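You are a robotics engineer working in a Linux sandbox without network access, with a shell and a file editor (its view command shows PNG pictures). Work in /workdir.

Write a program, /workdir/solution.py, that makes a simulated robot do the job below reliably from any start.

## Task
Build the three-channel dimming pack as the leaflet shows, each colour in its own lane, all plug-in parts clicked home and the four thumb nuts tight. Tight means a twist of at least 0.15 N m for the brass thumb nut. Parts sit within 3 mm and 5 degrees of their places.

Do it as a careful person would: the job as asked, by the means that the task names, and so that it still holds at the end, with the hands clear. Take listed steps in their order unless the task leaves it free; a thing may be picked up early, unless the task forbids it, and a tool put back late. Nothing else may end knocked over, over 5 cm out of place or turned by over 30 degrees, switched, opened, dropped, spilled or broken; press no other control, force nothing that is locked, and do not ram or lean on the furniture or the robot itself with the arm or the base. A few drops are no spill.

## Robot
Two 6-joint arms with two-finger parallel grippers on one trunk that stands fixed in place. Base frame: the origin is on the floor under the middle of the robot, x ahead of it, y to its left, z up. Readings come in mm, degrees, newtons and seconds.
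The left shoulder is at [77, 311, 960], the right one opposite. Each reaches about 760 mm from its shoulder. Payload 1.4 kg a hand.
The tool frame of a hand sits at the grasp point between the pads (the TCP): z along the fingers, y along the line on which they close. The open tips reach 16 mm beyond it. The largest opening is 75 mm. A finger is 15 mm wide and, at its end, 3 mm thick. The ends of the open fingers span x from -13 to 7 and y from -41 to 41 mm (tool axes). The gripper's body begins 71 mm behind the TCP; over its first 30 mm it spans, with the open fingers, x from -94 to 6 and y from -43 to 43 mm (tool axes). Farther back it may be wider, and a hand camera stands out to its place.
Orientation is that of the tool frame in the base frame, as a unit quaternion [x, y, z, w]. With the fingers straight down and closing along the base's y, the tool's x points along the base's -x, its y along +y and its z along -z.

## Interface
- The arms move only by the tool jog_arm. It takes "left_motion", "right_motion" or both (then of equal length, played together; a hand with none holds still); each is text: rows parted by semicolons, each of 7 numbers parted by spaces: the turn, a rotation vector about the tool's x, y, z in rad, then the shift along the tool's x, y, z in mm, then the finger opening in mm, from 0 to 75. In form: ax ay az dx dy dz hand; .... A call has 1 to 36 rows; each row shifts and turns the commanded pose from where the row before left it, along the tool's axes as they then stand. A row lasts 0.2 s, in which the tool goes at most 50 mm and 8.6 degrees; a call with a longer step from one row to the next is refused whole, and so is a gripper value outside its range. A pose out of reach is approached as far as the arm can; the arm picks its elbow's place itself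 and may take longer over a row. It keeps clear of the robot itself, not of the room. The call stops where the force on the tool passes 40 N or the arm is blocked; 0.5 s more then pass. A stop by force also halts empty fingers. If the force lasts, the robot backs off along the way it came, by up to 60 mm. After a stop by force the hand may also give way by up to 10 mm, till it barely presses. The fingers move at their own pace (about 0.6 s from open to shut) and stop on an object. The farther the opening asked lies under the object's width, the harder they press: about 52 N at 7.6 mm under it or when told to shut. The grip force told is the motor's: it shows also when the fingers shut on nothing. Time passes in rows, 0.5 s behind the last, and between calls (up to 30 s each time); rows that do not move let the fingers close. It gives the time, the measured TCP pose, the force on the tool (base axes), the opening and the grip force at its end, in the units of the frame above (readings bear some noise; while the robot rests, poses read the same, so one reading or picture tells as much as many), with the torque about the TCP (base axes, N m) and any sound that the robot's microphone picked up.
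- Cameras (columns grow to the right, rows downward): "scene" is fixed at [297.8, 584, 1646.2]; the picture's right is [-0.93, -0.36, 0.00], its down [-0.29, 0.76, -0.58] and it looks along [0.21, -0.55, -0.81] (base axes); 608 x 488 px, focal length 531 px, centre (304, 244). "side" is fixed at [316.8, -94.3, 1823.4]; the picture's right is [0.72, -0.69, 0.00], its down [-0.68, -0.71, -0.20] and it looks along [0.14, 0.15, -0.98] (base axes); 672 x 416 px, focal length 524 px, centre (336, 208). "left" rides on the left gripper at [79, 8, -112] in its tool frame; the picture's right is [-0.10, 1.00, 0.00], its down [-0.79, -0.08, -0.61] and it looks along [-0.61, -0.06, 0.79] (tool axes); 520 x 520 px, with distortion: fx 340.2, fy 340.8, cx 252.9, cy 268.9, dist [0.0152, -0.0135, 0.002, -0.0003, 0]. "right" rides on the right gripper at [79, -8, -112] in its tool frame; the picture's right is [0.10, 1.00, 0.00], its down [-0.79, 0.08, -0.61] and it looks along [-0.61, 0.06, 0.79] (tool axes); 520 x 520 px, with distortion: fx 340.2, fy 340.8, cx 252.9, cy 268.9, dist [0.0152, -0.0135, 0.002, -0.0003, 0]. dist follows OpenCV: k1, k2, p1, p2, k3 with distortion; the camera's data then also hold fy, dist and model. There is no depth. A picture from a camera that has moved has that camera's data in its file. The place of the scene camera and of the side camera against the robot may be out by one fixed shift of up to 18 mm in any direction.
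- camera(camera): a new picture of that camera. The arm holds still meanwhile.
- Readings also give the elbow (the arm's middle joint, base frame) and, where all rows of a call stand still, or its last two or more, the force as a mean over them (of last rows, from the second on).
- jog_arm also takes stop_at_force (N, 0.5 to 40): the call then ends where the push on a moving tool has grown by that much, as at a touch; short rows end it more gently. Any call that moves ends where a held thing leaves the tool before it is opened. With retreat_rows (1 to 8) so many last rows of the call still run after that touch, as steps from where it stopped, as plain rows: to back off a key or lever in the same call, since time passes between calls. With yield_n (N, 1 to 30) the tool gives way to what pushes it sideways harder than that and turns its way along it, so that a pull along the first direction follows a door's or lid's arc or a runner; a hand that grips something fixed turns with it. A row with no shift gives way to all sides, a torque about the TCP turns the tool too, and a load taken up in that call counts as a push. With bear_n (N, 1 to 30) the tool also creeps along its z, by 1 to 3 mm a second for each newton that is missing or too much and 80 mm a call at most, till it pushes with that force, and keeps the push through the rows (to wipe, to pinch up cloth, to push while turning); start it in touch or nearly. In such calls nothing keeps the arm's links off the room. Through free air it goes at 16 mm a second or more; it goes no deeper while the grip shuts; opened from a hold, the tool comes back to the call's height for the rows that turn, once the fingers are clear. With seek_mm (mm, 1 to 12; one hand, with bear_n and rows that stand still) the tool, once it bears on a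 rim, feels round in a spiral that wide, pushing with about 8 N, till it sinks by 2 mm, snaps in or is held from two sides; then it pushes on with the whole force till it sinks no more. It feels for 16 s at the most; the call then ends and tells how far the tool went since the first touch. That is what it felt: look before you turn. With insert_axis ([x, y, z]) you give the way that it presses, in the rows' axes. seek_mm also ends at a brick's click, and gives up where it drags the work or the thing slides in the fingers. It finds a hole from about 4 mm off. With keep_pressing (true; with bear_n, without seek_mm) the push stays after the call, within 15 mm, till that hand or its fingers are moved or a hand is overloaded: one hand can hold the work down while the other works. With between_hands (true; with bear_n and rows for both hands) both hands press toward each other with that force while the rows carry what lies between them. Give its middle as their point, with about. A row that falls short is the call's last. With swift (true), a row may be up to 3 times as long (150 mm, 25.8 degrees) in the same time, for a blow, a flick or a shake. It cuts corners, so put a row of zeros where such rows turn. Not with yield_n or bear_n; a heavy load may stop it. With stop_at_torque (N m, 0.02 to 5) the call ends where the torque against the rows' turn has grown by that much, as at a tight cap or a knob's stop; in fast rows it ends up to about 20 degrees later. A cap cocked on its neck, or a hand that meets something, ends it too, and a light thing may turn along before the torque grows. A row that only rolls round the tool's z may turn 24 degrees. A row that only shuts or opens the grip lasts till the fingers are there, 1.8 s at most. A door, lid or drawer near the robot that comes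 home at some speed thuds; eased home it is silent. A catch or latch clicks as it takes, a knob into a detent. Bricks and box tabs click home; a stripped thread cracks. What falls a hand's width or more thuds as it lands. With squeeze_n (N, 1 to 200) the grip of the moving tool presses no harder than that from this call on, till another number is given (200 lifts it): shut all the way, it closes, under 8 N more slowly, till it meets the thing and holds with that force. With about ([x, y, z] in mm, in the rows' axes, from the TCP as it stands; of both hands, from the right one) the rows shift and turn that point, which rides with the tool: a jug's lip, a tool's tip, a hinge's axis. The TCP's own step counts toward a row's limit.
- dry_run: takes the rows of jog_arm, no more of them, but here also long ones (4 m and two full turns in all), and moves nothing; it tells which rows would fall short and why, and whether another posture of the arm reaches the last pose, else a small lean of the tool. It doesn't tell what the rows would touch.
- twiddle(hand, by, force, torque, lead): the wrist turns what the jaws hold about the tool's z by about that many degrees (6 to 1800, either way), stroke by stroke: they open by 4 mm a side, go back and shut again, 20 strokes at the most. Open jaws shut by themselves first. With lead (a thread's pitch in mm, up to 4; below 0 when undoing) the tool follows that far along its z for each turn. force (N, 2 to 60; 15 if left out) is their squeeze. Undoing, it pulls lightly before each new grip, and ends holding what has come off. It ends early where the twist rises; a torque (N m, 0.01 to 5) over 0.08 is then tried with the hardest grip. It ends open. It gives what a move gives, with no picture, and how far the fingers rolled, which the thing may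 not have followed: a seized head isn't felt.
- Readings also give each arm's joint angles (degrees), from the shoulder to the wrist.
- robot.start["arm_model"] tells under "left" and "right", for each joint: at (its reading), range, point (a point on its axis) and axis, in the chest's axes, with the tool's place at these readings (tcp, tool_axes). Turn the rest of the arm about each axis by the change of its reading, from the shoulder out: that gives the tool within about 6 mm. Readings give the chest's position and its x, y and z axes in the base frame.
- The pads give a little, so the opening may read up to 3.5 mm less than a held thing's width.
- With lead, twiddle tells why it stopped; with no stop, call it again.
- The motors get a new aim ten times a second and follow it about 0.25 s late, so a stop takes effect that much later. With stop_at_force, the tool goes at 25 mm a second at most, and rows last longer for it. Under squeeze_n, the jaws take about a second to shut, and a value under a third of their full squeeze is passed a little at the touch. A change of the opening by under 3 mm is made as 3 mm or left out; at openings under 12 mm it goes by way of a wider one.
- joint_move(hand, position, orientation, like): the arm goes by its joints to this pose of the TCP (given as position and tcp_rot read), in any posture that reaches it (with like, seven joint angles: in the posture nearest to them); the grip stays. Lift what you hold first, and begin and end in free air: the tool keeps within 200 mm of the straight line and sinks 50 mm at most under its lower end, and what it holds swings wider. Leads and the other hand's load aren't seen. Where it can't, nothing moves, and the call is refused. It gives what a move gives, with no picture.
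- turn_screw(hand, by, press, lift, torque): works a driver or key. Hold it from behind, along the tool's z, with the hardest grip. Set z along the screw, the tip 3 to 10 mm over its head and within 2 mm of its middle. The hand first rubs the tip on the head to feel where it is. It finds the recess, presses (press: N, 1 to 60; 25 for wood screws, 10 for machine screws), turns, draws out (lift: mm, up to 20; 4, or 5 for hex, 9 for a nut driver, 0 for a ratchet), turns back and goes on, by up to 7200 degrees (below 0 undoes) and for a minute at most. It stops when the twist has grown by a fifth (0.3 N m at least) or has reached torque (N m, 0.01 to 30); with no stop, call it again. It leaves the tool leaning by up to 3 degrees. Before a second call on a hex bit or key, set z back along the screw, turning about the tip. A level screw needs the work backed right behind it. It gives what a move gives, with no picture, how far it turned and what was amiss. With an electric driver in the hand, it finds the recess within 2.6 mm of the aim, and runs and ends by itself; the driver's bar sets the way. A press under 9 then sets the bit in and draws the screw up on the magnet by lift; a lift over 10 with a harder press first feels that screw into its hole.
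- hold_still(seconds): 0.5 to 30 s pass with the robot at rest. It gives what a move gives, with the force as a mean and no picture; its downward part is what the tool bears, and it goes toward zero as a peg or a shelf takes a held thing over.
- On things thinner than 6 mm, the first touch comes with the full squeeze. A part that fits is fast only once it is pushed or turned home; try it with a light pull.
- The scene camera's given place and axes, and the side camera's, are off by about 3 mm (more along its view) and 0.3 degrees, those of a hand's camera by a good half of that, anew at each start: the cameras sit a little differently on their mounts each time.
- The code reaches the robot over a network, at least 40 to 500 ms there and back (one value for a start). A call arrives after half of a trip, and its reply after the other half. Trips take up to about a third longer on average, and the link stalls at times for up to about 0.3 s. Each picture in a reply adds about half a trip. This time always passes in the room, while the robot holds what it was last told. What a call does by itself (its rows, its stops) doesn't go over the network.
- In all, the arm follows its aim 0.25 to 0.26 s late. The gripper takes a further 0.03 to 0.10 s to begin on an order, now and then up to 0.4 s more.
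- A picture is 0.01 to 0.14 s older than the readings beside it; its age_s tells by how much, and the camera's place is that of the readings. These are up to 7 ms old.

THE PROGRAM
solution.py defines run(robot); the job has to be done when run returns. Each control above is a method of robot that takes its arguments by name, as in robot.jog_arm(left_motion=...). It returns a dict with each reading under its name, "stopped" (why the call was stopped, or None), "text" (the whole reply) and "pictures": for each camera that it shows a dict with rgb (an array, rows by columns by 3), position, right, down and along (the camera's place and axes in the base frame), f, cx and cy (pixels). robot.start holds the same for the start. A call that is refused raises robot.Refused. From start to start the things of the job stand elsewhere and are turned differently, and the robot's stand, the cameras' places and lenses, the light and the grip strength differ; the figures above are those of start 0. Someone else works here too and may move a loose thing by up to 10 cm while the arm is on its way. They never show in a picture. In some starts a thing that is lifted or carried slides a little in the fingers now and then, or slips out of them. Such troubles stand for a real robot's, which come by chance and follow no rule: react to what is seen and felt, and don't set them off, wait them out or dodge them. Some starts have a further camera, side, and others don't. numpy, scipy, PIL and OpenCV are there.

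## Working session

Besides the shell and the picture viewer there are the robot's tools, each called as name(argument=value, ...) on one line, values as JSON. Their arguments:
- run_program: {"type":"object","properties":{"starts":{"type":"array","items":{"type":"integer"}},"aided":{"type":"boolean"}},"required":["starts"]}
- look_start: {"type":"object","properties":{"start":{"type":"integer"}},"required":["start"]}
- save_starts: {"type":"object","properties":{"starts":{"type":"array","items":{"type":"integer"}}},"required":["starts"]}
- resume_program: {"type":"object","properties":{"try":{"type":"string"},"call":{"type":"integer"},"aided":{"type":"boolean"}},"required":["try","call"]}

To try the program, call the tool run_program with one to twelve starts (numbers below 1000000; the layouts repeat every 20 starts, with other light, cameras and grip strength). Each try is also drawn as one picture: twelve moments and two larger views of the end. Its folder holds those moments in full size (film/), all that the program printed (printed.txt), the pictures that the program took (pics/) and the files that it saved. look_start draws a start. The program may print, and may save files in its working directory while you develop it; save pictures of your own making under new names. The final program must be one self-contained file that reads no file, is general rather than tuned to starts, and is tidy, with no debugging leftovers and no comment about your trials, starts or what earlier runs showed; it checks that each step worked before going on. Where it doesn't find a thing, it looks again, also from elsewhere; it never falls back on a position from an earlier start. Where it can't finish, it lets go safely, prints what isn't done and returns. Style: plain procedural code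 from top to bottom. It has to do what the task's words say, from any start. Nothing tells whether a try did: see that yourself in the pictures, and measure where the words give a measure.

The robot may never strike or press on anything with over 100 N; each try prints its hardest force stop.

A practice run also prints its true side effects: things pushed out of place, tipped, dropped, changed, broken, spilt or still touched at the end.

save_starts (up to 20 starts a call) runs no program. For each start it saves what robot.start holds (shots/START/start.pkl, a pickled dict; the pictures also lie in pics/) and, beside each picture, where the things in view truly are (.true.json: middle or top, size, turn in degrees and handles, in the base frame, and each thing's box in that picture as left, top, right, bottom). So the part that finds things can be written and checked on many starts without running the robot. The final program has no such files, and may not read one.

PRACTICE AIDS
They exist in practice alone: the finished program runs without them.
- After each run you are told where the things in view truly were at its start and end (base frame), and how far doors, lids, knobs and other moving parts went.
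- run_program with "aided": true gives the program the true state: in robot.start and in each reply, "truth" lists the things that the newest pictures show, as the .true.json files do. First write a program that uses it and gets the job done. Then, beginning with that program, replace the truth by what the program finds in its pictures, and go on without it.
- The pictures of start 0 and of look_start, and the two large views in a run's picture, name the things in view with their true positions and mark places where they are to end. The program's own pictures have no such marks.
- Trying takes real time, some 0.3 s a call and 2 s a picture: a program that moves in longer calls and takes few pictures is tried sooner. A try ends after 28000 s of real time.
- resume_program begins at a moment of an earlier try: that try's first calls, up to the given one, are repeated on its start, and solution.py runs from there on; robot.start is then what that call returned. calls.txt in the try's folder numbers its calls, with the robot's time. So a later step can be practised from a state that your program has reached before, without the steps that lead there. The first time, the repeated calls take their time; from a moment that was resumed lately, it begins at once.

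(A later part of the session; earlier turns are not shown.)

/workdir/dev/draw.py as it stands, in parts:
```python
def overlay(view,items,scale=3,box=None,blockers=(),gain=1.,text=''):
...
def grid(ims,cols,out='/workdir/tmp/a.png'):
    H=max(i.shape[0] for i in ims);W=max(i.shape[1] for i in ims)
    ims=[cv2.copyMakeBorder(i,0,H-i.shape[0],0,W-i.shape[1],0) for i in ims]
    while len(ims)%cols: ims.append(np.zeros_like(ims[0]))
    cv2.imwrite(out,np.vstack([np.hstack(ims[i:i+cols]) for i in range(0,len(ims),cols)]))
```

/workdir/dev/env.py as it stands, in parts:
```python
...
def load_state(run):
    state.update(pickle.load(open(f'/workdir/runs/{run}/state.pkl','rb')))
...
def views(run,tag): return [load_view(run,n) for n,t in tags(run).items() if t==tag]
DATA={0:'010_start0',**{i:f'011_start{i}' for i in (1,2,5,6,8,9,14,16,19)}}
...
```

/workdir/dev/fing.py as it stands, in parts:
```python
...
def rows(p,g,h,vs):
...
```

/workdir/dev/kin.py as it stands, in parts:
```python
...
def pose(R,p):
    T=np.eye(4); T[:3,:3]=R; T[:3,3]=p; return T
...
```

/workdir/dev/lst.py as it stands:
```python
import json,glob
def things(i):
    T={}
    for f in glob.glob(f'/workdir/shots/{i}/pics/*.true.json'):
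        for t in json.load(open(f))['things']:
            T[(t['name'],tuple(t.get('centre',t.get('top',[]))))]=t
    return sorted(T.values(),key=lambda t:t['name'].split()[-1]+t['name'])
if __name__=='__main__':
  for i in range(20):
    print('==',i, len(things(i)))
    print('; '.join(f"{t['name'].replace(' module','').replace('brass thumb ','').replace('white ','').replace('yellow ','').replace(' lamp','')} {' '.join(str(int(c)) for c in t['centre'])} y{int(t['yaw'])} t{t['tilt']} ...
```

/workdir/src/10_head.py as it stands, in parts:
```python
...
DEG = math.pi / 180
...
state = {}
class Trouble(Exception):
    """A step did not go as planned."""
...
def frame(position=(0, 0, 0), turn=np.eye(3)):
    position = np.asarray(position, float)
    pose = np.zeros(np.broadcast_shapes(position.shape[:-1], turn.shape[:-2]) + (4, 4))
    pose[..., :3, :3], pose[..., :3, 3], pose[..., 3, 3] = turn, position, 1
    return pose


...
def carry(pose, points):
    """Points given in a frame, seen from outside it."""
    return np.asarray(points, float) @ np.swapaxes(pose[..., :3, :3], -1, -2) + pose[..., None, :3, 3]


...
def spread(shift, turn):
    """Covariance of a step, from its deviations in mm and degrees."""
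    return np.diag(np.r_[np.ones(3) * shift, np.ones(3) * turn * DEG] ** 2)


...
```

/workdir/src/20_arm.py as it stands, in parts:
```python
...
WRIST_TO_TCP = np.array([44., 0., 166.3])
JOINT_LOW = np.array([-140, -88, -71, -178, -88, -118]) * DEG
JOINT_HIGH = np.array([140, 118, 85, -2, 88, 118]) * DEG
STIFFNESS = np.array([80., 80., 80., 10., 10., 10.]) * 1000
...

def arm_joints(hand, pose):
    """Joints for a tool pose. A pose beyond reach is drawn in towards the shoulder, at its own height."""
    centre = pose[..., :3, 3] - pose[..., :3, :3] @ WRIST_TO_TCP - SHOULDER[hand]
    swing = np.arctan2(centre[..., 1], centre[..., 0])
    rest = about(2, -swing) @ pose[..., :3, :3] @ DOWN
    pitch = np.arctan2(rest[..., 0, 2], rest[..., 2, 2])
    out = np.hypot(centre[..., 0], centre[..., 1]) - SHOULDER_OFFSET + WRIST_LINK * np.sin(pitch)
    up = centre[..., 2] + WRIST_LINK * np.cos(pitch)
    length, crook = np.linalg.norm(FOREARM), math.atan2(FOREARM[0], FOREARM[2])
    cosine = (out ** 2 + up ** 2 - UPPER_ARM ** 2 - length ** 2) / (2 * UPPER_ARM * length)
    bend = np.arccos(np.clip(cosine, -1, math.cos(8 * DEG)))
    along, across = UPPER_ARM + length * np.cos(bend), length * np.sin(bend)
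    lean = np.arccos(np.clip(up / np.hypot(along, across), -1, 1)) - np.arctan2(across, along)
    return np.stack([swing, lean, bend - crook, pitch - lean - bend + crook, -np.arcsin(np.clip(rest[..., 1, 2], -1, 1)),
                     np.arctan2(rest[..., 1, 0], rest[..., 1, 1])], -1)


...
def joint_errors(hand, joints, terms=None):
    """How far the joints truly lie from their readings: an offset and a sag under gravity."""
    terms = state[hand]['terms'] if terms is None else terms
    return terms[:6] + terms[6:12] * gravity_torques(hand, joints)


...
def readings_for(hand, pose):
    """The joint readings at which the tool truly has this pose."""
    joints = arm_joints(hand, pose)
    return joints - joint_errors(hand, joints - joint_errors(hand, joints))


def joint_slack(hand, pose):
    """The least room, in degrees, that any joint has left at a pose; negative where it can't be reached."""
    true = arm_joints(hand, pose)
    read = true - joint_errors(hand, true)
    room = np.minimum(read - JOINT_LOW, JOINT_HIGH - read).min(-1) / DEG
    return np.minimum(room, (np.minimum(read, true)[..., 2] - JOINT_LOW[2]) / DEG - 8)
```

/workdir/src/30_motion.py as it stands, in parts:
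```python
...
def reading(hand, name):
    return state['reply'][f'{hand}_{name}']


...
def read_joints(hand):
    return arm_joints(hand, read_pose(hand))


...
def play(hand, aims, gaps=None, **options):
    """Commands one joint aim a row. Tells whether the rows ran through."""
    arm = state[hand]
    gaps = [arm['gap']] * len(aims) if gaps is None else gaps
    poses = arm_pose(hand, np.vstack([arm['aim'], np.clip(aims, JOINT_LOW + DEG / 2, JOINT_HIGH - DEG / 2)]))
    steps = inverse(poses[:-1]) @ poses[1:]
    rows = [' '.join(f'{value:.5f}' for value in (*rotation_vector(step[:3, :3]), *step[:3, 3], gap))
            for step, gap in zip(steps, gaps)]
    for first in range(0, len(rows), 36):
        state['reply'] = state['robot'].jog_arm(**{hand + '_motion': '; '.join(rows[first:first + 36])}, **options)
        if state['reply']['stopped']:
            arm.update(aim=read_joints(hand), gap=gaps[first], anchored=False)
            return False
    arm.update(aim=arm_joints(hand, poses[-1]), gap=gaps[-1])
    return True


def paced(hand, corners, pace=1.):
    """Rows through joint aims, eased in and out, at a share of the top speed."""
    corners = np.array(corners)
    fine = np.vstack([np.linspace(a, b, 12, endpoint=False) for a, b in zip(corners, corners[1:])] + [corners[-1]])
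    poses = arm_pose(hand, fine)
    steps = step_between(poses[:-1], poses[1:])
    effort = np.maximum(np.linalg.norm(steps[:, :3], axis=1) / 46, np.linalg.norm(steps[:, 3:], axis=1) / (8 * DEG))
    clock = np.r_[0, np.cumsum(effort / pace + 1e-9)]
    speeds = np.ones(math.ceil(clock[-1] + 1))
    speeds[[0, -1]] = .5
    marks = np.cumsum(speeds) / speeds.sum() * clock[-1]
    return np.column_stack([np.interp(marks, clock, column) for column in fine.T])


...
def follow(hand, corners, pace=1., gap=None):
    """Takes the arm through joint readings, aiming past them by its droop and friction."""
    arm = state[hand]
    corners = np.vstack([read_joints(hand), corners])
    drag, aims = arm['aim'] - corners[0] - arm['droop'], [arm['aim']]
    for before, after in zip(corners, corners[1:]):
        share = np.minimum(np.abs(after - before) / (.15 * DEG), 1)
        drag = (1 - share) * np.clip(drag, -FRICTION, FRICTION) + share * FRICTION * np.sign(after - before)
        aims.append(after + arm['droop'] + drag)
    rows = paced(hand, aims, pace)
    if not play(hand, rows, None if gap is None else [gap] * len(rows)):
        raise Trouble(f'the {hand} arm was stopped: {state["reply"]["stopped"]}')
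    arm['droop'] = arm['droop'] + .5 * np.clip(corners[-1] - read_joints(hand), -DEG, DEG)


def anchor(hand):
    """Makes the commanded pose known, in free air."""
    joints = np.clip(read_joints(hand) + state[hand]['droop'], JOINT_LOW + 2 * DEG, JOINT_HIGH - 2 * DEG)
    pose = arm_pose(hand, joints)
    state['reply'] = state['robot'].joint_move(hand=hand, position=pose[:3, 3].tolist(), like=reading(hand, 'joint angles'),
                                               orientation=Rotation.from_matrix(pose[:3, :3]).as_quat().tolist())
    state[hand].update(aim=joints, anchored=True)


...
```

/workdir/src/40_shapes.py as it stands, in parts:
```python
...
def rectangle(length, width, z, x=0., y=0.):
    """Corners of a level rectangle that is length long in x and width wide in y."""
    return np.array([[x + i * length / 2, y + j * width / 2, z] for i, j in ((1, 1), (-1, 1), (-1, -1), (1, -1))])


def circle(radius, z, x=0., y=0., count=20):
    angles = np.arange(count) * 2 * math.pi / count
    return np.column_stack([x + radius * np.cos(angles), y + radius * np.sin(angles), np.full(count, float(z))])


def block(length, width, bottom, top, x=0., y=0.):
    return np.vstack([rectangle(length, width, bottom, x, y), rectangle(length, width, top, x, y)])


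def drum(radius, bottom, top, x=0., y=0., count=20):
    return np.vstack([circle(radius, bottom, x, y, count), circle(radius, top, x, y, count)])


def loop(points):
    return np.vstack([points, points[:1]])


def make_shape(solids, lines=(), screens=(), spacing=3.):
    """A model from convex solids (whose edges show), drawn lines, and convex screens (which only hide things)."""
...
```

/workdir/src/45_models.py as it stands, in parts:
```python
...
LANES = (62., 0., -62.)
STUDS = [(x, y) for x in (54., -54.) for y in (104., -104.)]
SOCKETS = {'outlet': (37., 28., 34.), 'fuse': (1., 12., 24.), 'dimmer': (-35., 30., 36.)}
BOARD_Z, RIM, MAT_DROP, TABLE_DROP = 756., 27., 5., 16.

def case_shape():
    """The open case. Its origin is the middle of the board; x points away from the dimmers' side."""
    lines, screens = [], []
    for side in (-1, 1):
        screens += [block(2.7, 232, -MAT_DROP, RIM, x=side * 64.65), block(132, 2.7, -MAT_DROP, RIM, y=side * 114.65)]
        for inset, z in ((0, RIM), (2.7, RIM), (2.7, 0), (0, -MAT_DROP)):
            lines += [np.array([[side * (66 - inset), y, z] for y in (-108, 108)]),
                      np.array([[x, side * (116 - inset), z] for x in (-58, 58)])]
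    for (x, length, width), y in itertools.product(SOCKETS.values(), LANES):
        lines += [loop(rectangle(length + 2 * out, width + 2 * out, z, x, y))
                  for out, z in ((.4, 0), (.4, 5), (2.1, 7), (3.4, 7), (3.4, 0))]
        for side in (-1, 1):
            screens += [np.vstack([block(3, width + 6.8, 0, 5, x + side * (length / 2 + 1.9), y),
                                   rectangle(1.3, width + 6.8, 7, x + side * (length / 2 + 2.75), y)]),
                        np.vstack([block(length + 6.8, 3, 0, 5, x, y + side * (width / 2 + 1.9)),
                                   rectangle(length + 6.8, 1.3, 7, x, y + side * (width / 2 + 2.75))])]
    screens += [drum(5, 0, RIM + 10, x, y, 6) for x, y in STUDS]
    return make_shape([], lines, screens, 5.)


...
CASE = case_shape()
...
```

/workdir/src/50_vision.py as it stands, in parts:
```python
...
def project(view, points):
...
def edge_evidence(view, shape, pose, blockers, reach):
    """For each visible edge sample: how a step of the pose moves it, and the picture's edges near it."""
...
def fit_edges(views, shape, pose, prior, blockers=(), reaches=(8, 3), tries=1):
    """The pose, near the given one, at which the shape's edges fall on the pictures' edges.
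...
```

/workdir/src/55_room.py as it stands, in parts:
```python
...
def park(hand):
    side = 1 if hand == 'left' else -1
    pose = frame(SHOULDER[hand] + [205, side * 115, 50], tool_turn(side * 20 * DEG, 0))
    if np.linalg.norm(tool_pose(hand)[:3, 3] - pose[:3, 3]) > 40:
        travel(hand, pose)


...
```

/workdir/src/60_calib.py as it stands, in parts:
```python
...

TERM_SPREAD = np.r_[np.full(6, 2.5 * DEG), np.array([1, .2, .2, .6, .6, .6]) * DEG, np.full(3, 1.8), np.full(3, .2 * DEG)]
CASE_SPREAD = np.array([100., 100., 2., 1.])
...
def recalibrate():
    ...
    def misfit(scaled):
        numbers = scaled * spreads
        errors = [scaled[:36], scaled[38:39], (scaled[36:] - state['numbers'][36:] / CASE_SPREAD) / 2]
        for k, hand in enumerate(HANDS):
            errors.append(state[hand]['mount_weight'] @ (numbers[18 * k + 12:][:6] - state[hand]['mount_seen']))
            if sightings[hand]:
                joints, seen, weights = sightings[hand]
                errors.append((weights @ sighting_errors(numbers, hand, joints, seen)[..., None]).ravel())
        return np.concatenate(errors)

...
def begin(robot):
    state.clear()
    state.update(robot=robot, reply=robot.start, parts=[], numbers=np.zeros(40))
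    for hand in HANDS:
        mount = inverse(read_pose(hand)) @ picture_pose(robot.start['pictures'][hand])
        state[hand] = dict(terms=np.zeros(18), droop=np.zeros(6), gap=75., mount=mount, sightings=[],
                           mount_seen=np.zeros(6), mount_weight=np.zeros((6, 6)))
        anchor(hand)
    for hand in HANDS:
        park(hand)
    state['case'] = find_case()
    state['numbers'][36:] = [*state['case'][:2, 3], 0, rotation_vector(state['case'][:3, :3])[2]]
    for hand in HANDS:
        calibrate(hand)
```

run_program(starts=[1])

```text
start 1: the program ran to its end; ended at 48 s after 33 calls; force stops 0; side effects: none; picture: runs/012_start1/film.png
truly, at the start (base frame, mm): black face plate middle [476.0, -253.0, 778.0], turned -90.0 degrees; white outlet module middle [509.0, 323.0, 767.0], turned -90.0 degrees; white outlet module middle [509.0, 253.0, 767.0], turned -90.0 degrees; white outlet module middle [330.0, 84.0, 767.0], turned 33.0 degrees; yellow fuse middle [317.0, 319.0, 757.0], turned 121.0 degrees; yellow fuse middle [328.0, 38.0, 757.0], turned 0.0 degrees; yellow fuse middle [443.0, 158.0, 757.0], turned -139.0 degrees; red dimmer module middle [510.0, 173.0, 766.0], turned 117.0 degrees; green dimmer module middle [401.0, 197.0, 766.0], turned 107.0 degrees; blue dimmer module middle [219.0, 326.0, 760.0], turned -162.0 degrees; brass thumb nut middle [436.0, 397.0, 752.0], turned -1.0 degrees; brass thumb nut middle [231.0, 173.0, 746.0], turned -158.0 degrees; brass thumb nut middle [214.0, 234.0, 746.0], turned -50.0 degrees; brass thumb nut middle [304.0, 187.0, 757.0], turned 67.0 degrees; red lamp lens middle [359.0, -228.0, 758.0], turned -153.0 degrees; green lamp lens middle [383.0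, -364.0, 758.0], turned 31.0 degrees
truly, at the end (base frame, mm): black face plate middle [476.0, -253.0, 778.0], turned -90.0 degrees; white outlet module middle [509.0, 323.0, 767.0], turned -90.0 degrees; white outlet module middle [509.0, 253.0, 767.0], turned -90.0 degrees; white outlet module middle [330.0, 84.0, 767.0], turned 33.0 degrees; yellow fuse middle [317.0, 319.0, 757.0], turned 121.0 degrees; yellow fuse middle [328.0, 38.0, 757.0], turned 0.0 degrees; yellow fuse middle [443.0, 158.0, 757.0], turned -139.0 degrees; red dimmer module middle [510.0, 173.0, 766.0], turned 117.0 degrees; green dimmer module middle [401.0, 197.0, 766.0], turned 107.0 degrees; blue dimmer module middle [219.0, 326.0, 760.0], turned -162.0 degrees; brass thumb nut middle [436.0, 397.0, 752.0], turned -1.0 degrees; brass thumb nut middle [231.0, 173.0, 746.0], turned -158.0 degrees; brass thumb nut middle [214.0, 234.0, 746.0], turned -50.0 degrees; brass thumb nut middle [304.0, 187.0, 757.0], turned 67.0 degrees; red lamp lens middle [359.0, -228.0, 758.0], turned -153.0 degrees; green lamp lens middle [383.0, -364.0, 758.0], turned 31.0 degrees
.    0. ] [27.9, 41.6] None []
[  0.   56.5 -63.  -50.   -0.    0. ] [ -0.   56.8 -62.9 -49.4   0.1  -0.1] [26.8, 40.8] None []
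[  0.  58. -66. -50.  -0.   0.] [ -0.1  58.5 -65.9 -49.    0.    0. ] [22.8, 41.7] None []
[  0.  59. -68. -50.  -0.   0.] [  0.   59.4 -68.2 -49.1  -0.   -0. ] [18.9, 42.3] None []
[  0.  55. -60. -50.  -0.   0.] [ -0.   52.8 -56.7 -53.1   0.    0. ] [33.2, 37.0] None []
[  0.  50. -50. -50.  -0.   0.] [  0.   50.2 -48.9 -51.6  -0.1  -0.1] [41.1, 38.4] None []
[  0.  40. -30. -50.  -0.   0.] [  0.   40.3 -28.3 -50.6  -0.   -0. ] [62.1, 39.1] None []
[  0.  30. -20. -20.  -0.   0.] [ -0.3  29.8 -19.  -20.9   0.1   0.3] [70.9, 69.1] None []
[  0.  30. -20. -10.  -0.   0.] [ -0.2  30.  -19.5 -10.7  -0.1   0.3] [70.5, 79.4] None []
[  0.  30. -20.  -6.  -0.   0.] [  0.   30.1 -20.   -6.   -0.1   0.2] [70.1, 83.9] None []
[  0.  30. -20.  -4.  -0.   0.] [ -0.2  29.9 -19.7  -4.4   0.1   0.2] [70.3, 85.6] None []
[  0.  30. -20.  -3.  -0.   0.] [  0.1  29.9 -19.7  -3.2  -0.1   0. ] [70.3, 86.8] None []
[  0.  30. -20. -10.  -0.   0.] [  0.1  29.8 -19.1 -10.3   0.   -0.1] [70.8, 79.7] None []
[  0.  30. -20. -30.  -0.   0.] [ -0.   30.  -20.2 -29.5  -0.   -0.1] [69.7, 60.6] None []
[  0.   47.5 -55.   -5.   -0.    0. ] [ -0.2  47.9 -54.6  -4.6   0.   -0.1] [35.5, 85.3] None []
[  0.  51. -62.  -5.  -0.   0.] [ -0.1  51.1 -62.1  -4.6   0.1  -0.1] [27.9, 85.4] None []
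[  0.  40. -40.  -5.  -0.   0.] [  0.1  39.6 -38.6  -6.4  -0.    0.1] [51.3, 83.7] None []
[  0.  20.   0. -30.  -0.   0.] [  0.1  20.7   0.3 -30.6  -0.1   0. ] [90.3, 59.5] None []
[  0.  20.   0. -30.  -0. 100.] [ -0.   20.3  -0.2 -29.9   0.1  99.6] [89.7, 60.1] None []
[  0.  20.   0. -30.  -0. 110.] [ -0.1  20.3  -0.1 -29.9   0.  109.5] [89.9, 60.1] None []
[  0.  20.   0. -30.  -0. 114.] [ -0.2  20.2   0.2 -30.1  -0.  113.8] [90.1, 59.9] None []
[  0.  20.   0. -30.  -0. 117.] [ -0.2  20.3  -0.1 -30.    0.1 116.8] [89.9, 60.0] None []
[  0.  20.   0. -30.  -0. 100.] [ -0.1  20.2  -0.2 -29.7   0.2 100.4] [89.7, 60.4] None []
[  0.  20.   0. -30.  50.   0.] [  0.   20.1   0.  -29.8  49.7   0.6] [90.0, 60.2] None []
[  0.  20.   0. -30.  70.   0.] [  0.1  20.    0.1 -30.5  69.4  -0.6] [90.0, 59.6] None []
[  0.  20.   0. -30.  80.   0.] [ -0.   20.5  -0.5 -28.4  79.7   1.6] [89.6, 61.3] None []
[  0.  20.   0. -30.  85.   0.] [ -0.   20.6  -0.6 -28.4  84.6   1.6] [89.6, 61.2] None []
[  0.  20.   0. -30.  50.   0.] [ -0.1  20.3  -0.3 -29.5  50.5   0.2] [89.8, 60.4] None []
```

```bash
cd /workdir/src && python3 - <<'EOF'
s=open('20_arm.py').read()
s=s.replace("[-140, -88, -71, -178, -88, -118]","[-140, -87, -61, -177, -86, -117]").replace("[140, 118, 85, -2, 88, 118]","[140, 117, 84, -3, 86, 117]")
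s=s.replace("def arm_joints(hand, pose):","def arm_joints(hand, pose, least_bend=1.):").replace("math.cos(8 * DEG)","math.cos(least_bend * DEG)")
s=s.replace("""    joints = arm_joints(hand, pose)
    return joints - joint_errors(hand, joints - joint_errors(hand, joints))""","""    joints = arm_joints(hand, pose, 18.)
    return np.clip(joints - joint_errors(hand, joints - joint_errors(hand, joints)), JOINT_LOW, JOINT_HIGH)""")
s=s.replace("""    room = np.minimum(read - JOINT_LOW, JOINT_HIGH - read).min(-1) / DEG
    return np.minimum(room, (np.minimum(read, true)[..., 2] - JOINT_LOW[2]) / DEG - 8)
""","""    return np.minimum(np.minimum(read - JOINT_LOW, JOINT_HIGH - read).min(-1), true[..., 2] - JOINT_LOW[2] - 3 * DEG) / DEG
""")
open('20_arm.py','w').write(s)
s=open('30_motion.py').read()
s=s.replace("np.clip(aims, JOINT_LOW + DEG / 2, JOINT_HIGH - DEG / 2)]))","np.clip(aims, JOINT_LOW, JOINT_HIGH)]))")
s=s.replace("    corners = np.array(corners)\n","    corners = np.clip(corners, JOINT_LOW, JOINT_HIGH)\n")
s=s.replace("""    arm['droop'] = arm['droop'] + .5 * np.clip(corners[-1] - read_joints(hand), -DEG, DEG)
""","""    miss = corners[-1] - read_joints(hand)
    if np.abs(miss).max() > 8 * DEG:
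        arm.update(aim=np.clip(read_joints(hand), JOINT_LOW, JOINT_HIGH), anchored=False)
        raise Trouble(f'the {hand} arm fell short of its goal')
    arm['droop'] = np.clip(arm['droop'] + .4 * np.clip(miss, -DEG, DEG), -2 * DEG, 2 * DEG)
""")
s=s.replace("arm.update(aim=read_joints(hand), gap=gaps[first], anchored=False)","arm.update(aim=np.clip(read_joints(hand), JOINT_LOW, JOINT_HIGH), gap=gaps[first], anchored=False)")
s=s.replace("""    state['reply'] = state['robot'].joint_move(hand=hand, position=pose[:3, 3].tolist(), like=reading(hand, 'joint angles'),
""","""    side = 1 if hand == 'left' else -1
    like = np.insert(joints / DEG * [-side, 1, 1, 1, side, side] + [0, 0, 90, 90, 90, 0], 2, 0)
    state['reply'] = state['robot'].joint_move(hand=hand, position=pose[:3, 3].tolist(), like=like.tolist(),
""")
open('30_motion.py','w').write(s)
EOF
cd ../dev; cat > t8.py <<'EOF'
from env import *
ims=[]
def crop(v,p,half,sc,gain=1.3): 
    u=project(v,np.array(p,float)); return overlay(v,[],sc,tuple(np.r_[u-half,u+half].astype(int)),gain=gain,text=str(v['n']))
run=DATA[19]; load_state(run); T=things(19)
for v in views(run,'near')[6:9]: ims.append(crop(v,carry(state['case'],[[-54,-104,25]])[0],39,4))
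for v in views(run,'near')[15:18]: ims.append(crop(v,carry(state['case'],[[-54,104,25]])[0],39,4))
for k,t in enumerate(T):
    if 'green lamp' in t['name']:
        for v in views(run,f'part {k}'): ims.append(crop(v,t['centre'],39,4))
    if 'red dimmer' in t['name']:
        for v in views(run,f'part {k}'): ims.append(crop(v,t['centre'],52,3))
grid(ims,6)
ims=[]
for v in views(run,'part 15')[2:6]: ims.append(overlay(v,[],1.8,(0,0,520,260),gain=1.6))
grid(ims,2,'/workdir/tmp/b.png')
EOF
python3 t8.py
```

```text
(no output)
```

View /workdir/tmp/a.png

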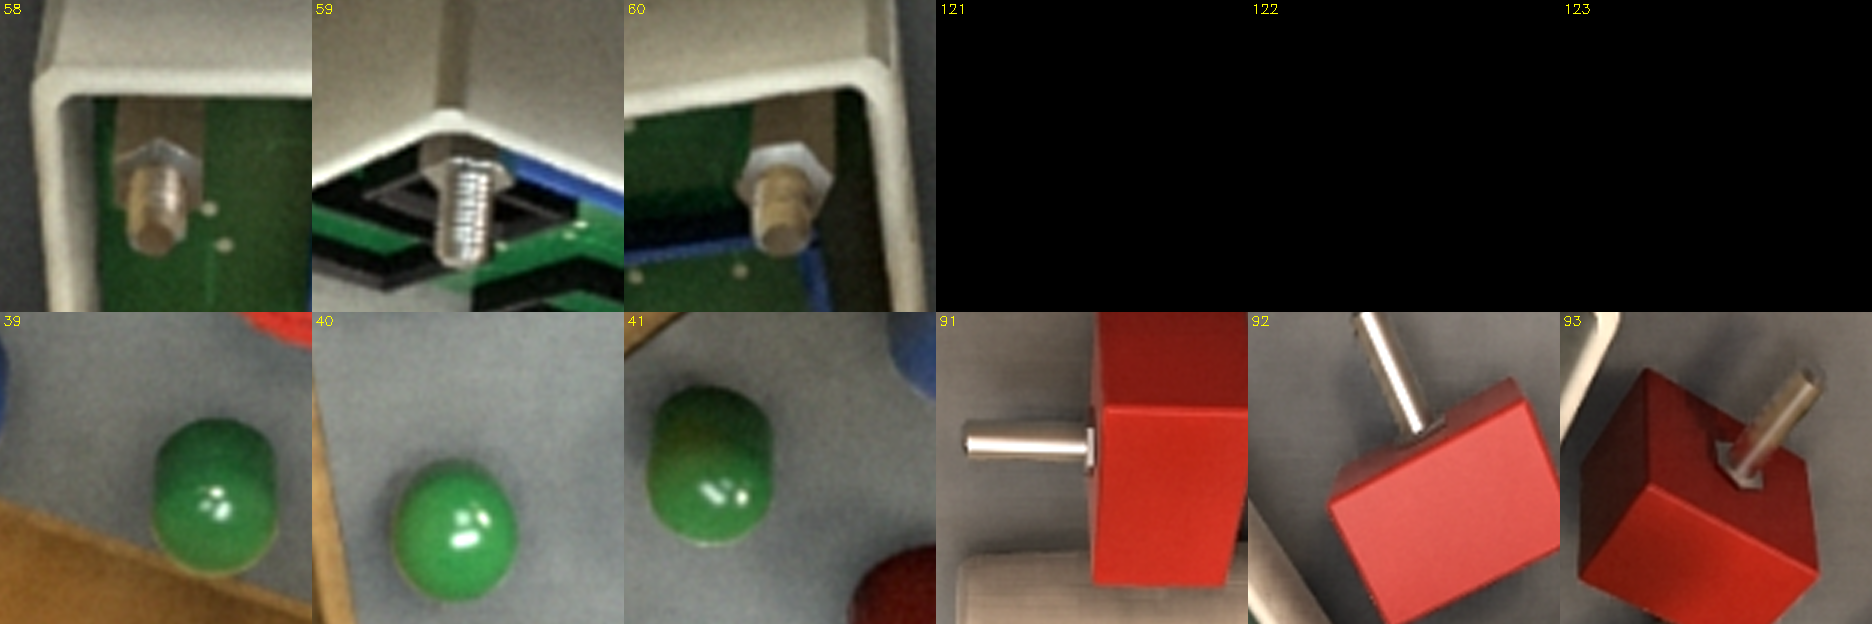

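View /workdir/tmp/b.png

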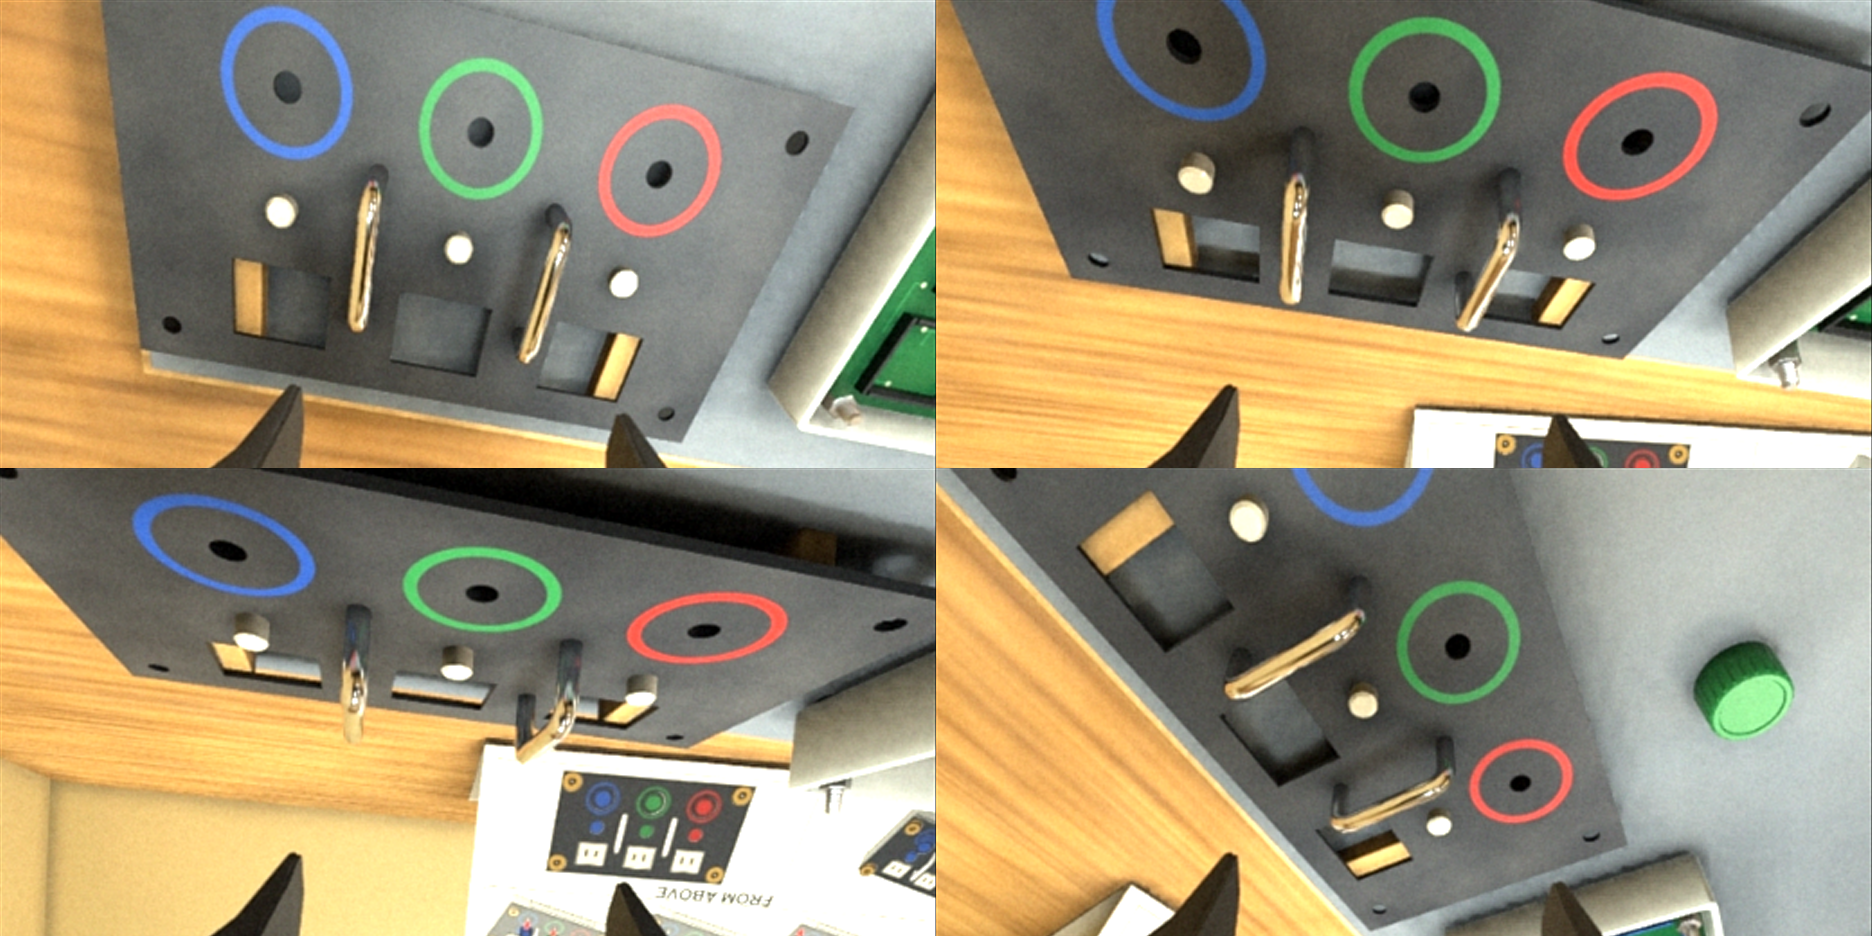

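```bash
cd /workdir/dev; cat > tune.py <<'EOF'
from env import *
from scipy.spatial import cKDTree
def tune(build,par,groups,free,rounds=4,reach=2.5,prior=spread(2,1),sig=1.,show=True):
    """groups: list of [views, pose, blockers]"""
    par=dict(par)
    for it in range(rounds):
        S=build(**par); key=np.c_[S['at'],S['along']*0]; dP=[]
        for k in free:
            S2=build(**{**par,k:par[k]+1e-3}); i=cKDTree(S2['at']).query(S['at'])[1]; d=(S2['at'][i]-S['at'])/1e-3; d[np.abs(d).max(1)>20]=0; dP.append(d)
        dP=np.array(dP); H=np.eye(len(free))/sig**2; g=np.zeros(len(free)); M=[]
        for G in groups:
            V,T=G[0],G[1]; B=G[2] if len(G)>2 else ()
            r=fit_edges(V,S,T,prior,B,(4,reach),4); G[1]=T=r['pose']; M.append(r['match']); rows=[]
            for k,v in enumerate(V):
                e=edge_evidence(v,S,T,B,reach+(1.5 if len(V)>1 else 0))
                if e is None: continue
                J,pk,w,idx=e; Jp=np.einsum('ni,kni->nk',J[:,:3]@T[:3,:3],dP[:,idx])
                rows.append((np.hstack([Jp,J,np.kron(np.arange(len(V))==k,J[:,:3])]),pk,w))
            if not rows: continue
            A,pk,w=[np.vstack(x) for x in zip(*rows)]; n=len(free); reg=np.diag(np.r_[np.ones(n)*1e6,np.diag(np.linalg.inv(prior)),np.ones(3*len(V))*(1 if len(V)>1 else 1e6)]); x=np.zeros(A.shape[1])
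            for blur in (1.5,1,.8,.7):
                b=w*np.exp(-.5*((pk-(A@x)[:,None])/blur)**2); t=b.sum(1)+1e-9; tr=t/(t+.15); y=(b*pk).sum(1)/t
                N=A.T@(tr[:,None]*A); u=A.T@(tr*y); x=np.linalg.solve(N+reg,u)
            K=np.linalg.inv((N+reg)[n:,n:]); H+=N[:n,:n]-N[:n,n:]@K@N[n:,:n]; g+=u[:n]-N[:n,n:]@K@u[n:]
        d=np.linalg.solve(H,g)
        for k,x in zip(free,d): par[k]+=1.3*float(np.clip(x,-1,1))
    if show: print('match %.3f'%np.mean(M),' '.join(f'{k}={par[k]:.2f}' for k in free)); print('   last step',d)
    return par
EOF
cat > tcase.py <<'EOF'
from tune import *
def build(L,W,wall,rim,drop,pitch,xo,xf,xd,cl,ch,out,z1,z2,wz,y0=0,outb=None,clb=None):
    lines, screens = [], []
    for side in (-1, 1):
        screens += [block(wall, 2*W, -drop, rim, x=side * (L-wall/2)), block(2*L, wall, -drop, rim, y=side * (W-wall/2))]
        for inset, z in ((0, rim), (wall, rim), (wz, 0), (0, -drop)):
            lines += [np.array([[side * (L - inset), y, z] for y in (-108, 108)]), np.array([[x, side * (W - inset), z] for x in (-58, 58)])]
    for (x, length, width), y in itertools.product(((xo,28,34),(xf,12,24),(xd,30,36)), (pitch,0,-pitch)):
        lines += [loop(rectangle(length + 2 * o, width + 2 * o, z, x, y)) for o, z in ((cl, 0), (cl, z1), (ch, z2), (out, z2), (out, 0))]
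        for side in (-1, 1):
            screens += [np.vstack([block(out-cl, width + 2*out, 0, z1, x + side * (length / 2 + (out+cl)/2), y), rectangle(out-ch, width + 2*out, z2, x + side * (length / 2 + (out+ch)/2), y)]),
                        np.vstack([block(length + 2*out, out-cl, 0, z1, x, y + side * (width / 2 + (out+cl)/2)), rectangle(length + 2*out, out-ch, z2, x, y + side * (width / 2 + (out+ch)/2))])]
    screens += [drum(5, 0, rim + 10, x, y, 6) for x, y in STUDS]
    return make_shape([], lines, screens, 5.)
par=dict(L=66,W=116,wall=2.7,rim=27,drop=5,pitch=62,xo=37,xf=1,xd=-35,cl=.4,ch=2.1,out=3.4,z1=5,z2=7,wz=2.7)
for ids in ((0,5,6),(8,14,19)):
  G=[]
  for i in ids:
    load_state(DATA[i])
    for v in views(DATA[i],'near'):
        r=fit_edges([v],CASE,state['case'],spread(2,.4),(),(8,3),12)
        if r['match']>.5: G.append([[v],r['pose']])
  print(len(G)); p=tune(build,par,G,[k for k in par if k!='pitch'],5)
EOF
time python3 tcase.py
```

```text
54
match 0.745 L=65.89 W=115.89 wall=2.68 rim=26.22 drop=5.17 xo=37.08 xf=1.06 xd=-34.95 cl=0.22 ch=1.73 out=3.42 z1=4.68 z2=6.76 wz=4.27
   last step [ 0.01 -0.   -0.   -0.04  0.05 -0.01 -0.02 -0.02 -0.   -0.01  0.   -0.   -0.    0.01]
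54
match 0.807 L=65.86 W=115.84 wall=2.61 rim=26.37 drop=5.03 xo=37.03 xf=1.01 xd=-34.98 cl=0.26 ch=1.75 out=3.37 z1=4.78 z2=6.89 wz=4.12
   last step [ 0.    0.   -0.   -0.02  0.03 -0.   -0.   -0.   -0.   -0.    0.   -0.    0.    0.  ]
real	0m22.983s
user	0m41.127s
sys	0m2.283s
```

```bash
cd /workdir/src && python3 - <<'EOF'
s=open('45_models.py').read()
s=s.replace("756., 27., 5., 16.","756., 26.3, 5., 16.")
s=s.replace("((0, RIM), (2.7, RIM), (2.7, 0), (0, -MAT_DROP))","((.1, RIM), (2.75, RIM), (4.3, 0), (.1, -MAT_DROP))")
s=s.replace("((.4, 0), (.4, 5), (2.1, 7), (3.4, 7), (3.4, 0))","((.25, 0), (.25, 4.7), (1.75, 6.8), (3.4, 6.8), (3.4, 0))")
a=s.index("            screens += [np.vstack([block(3,"); b=s.index("    screens += [drum(5")
s=s[:a]+"""            screens += [np.vstack([block(3.1, width + 6.8, 0, 4.7, x + side * (length / 2 + 1.85), y),
                                   rectangle(1.6, width + 6.8, 6.8, x + side * (length / 2 + 2.6), y)]),
                        np.vstack([block(length + 6.8, 3.1, 0, 4.7, x, y + side * (width / 2 + 1.85)),
                                   rectangle(length + 6.8, 1.6, 6.8, x, y + side * (width / 2 + 2.6))])]
"""+s[b:]
open('45_models.py','w').write(s)
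s=open('60_calib.py').read()
s=s.replace("TERM_SPREAD = np.r_[np.full(6, 2.5 * DEG), np.array([1, .2, .2, .6, .6, .6]) * DEG, np.full(3, 1.8), np.full(3, .2 * DEG)]",
"""USUAL_TERMS = np.r_[np.zeros(7), .045, .03, .5, .5, np.zeros(7)] * DEG
TERM_SPREAD = np.r_[np.array([.6, .6, .6, 2.5, 2, 3, .01, .03, .04, .15, .15, .01]) * DEG, np.full(3, 1.8), np.full(3, .2 * DEG)]""")
s=s.replace("errors = [scaled[:36], scaled[38:39]","errors = [scaled[:36] - np.tile(USUAL_TERMS / TERM_SPREAD, 2), scaled[38:39]")
s=s.replace("numbers=np.zeros(40))","numbers=np.r_[USUAL_TERMS, USUAL_TERMS, np.zeros(4)])").replace("dict(terms=np.zeros(18), droop","dict(terms=USUAL_TERMS, droop")
open('60_calib.py','w').write(s)
EOF
cd ../dev; cat > tplate.py <<'EOF'
from tune import *
def build(L,W,th,ro,ri,xd,hr,xo,wl,ww,xp,pr,ph,pc,sx,sy,sr,hy,h0,h1,hz,br,top=None):
    lines=[];sol=[block(2*L,2*W,-th,0)]
    for y in LANES:
        lines+=[loop(circle(r,0,xd,y,32 if r>9 else 12)) for r in (ro,ri,hr)]+[loop(rectangle(wl,ww,0,xo,y))]
        sol+=[np.vstack([drum(pr,0,ph-pc,xp,y),circle(pr-pc,ph,xp,y)])]
    lines+=[loop(circle(sr,0,x*sx,y*sy,12)) for x in(-1,1) for y in(-1,1)]
    for y in(-hy,hy):
        sol+=[drum(br,0,hz-2,x,y) for x in(h0,h1)]+[drum(br,h0+2,h1-2)[:,[2,1,0]]+[0,y,hz]]
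    return make_shape(sol,lines,spacing=4.)
par=dict(L=66,W=116,th=3,ro=20.5,ri=17.5,xd=-35,hr=3.7,xo=37,wl=29.5,ww=35.5,xp=1,pr=4.5,ph=7,pc=.8,sx=54,sy=104,sr=3.7,hy=31,h0=-10,h1=45,hz=25,br=3)
G=[]
for i in (0,5,6,8,14,19):
    load_state(DATA[i]); T=frame(np.array(things(i)[15]['centre'])*[1,1,0]+[0,0,766.5])
    S=build(**par); T=frame(carry(state['case'],[[26,-253,10]])[0],state['case'][:3,:3])
    for v in views(DATA[i],'part 15'):
        r=fit_edges([v],S,T,spread(3,.7),(),(12,5,3),40)
        if r['match']>.4: G.append([[v],r['pose']])
print(len(G))
pickle.dump([(g[0][0]['n'],g[1]) for g in G],open('/workdir/tmp/g.pkl','wb'))
p=tune(build,par,G,[k for k in par if k not in('pc',)],6,reach=4)
S=build(**p); grid([overlay(g[0][0],[(S,g[1])],2.4,(60,0,460,220),gain=1.7) for g in (G[-7],G[-5],G[-3],G[-2])],2)
EOF
time python3 tplate.py
```

```text
6
match 0.671 L=65.93 W=115.86 th=2.15 ro=20.22 ri=16.61 xd=-35.15 hr=4.29 xo=36.89 wl=29.93 ww=35.97 xp=0.80 pr=5.01 ph=6.68 sx=52.98 sy=103.01 sr=3.69 hy=31.06 h0=-9.95 h1=44.34 hz=23.87 br=2.72
   last step [-0.   -0.   -0.12 -0.    0.    0.   -0.    0.    0.   -0.    0.   -0.    0.   -0.   -0.01  0.   -0.   -0.02 -0.02 -0.01 -0.01]Traceback (most recent call last):
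  File "/workdir/dev/tplate.py", line 22, in <module>
    S=build(**p); grid([overlay(g[0][0],[(S,g[1])],2.4,(60,0,460,220),gain=1.7) for g in (G[-7],G[-5],G[-3],G[-2])],2)
                                                                                          ~^^^^
IndexError: list index out of range

real	0m9.073s
user	0m13.176s
sys	0m0.108s
```

View /workdir/tmp/a.png

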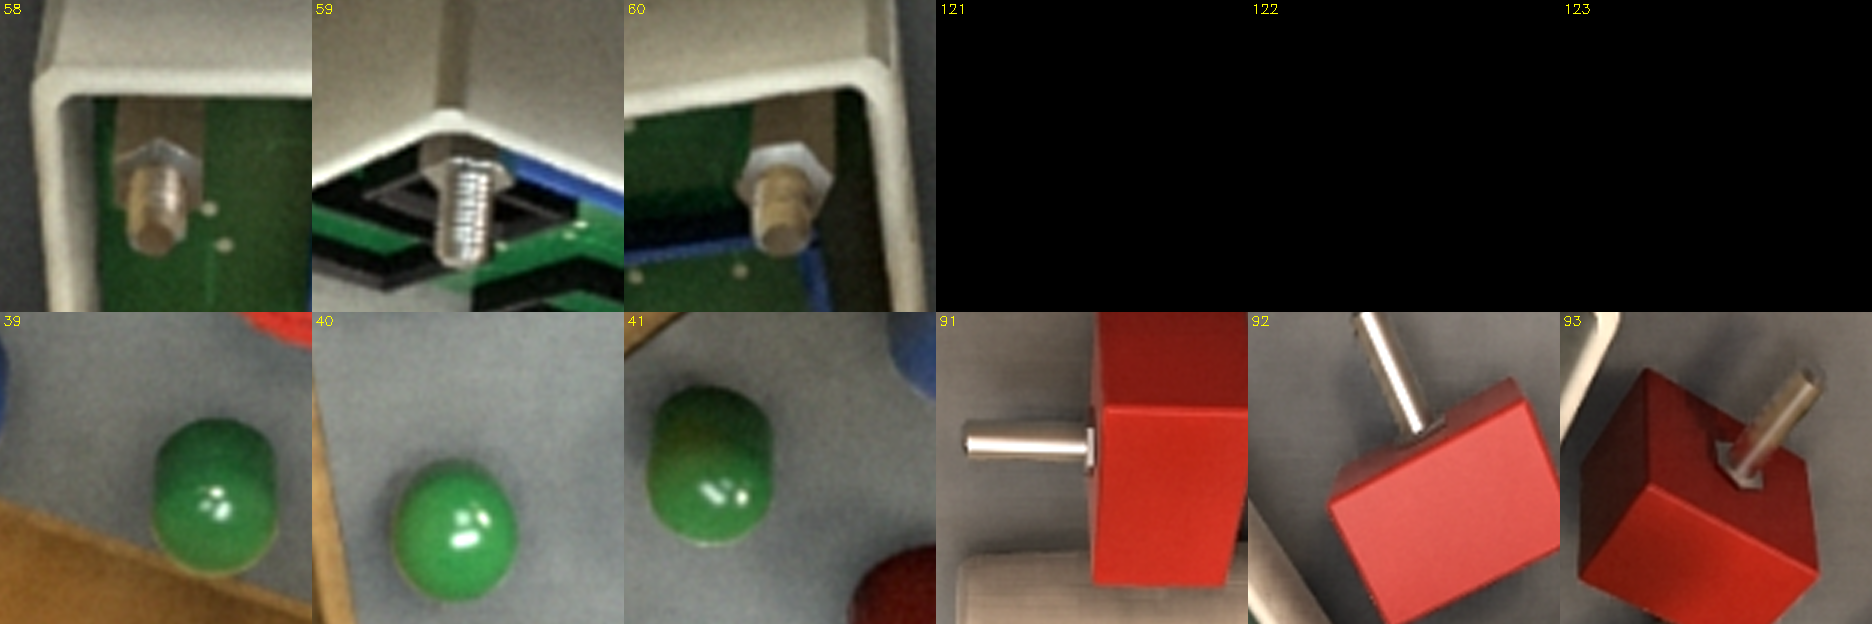

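```bash
cd /workdir/dev; sed -i 's/^par=.*/par=dict(L=66,W=116,th=2.5,ro=20.2,ri=16.6,xd=-35,hr=4.2,xo=37,wl=30,ww=36,xp=1,pr=5,ph=6.7,pc=.8,sx=53,sy=103,sr=3.7,hy=31,h0=-12,h1=46,hz=25,br=3)/' tplate.py; time python3 tplate.py
```

```text
6
match 0.674 L=65.93 W=115.89 th=1.31 ro=20.24 ri=16.58 xd=-35.11 hr=4.25 xo=36.88 wl=29.92 ww=35.89 xp=0.87 pr=4.97 ph=6.72 sx=52.93 sy=102.96 sr=3.67 hy=31.09 h0=-12.58 h1=47.35 hz=23.72 br=2.74
   last step [-0.   -0.    0.   -0.   -0.    0.   -0.    0.    0.   -0.    0.   -0.    0.01  0.   -0.01 -0.01 -0.02 -0.07  0.02 -0.03 -0.02]Traceback (most recent call last):
  File "/workdir/dev/tplate.py", line 22, in <module>
    S=build(**p); grid([overlay(g[0][0],[(S,g[1])],2.4,(60,0,460,220),gain=1.7) for g in (G[-7],G[-5],G[-3],G[-2])],2)
                                                                                          ~^^^^
IndexError: list index out of range

real	0m8.723s
user	0m12.673s
sys	0m0.103s
```

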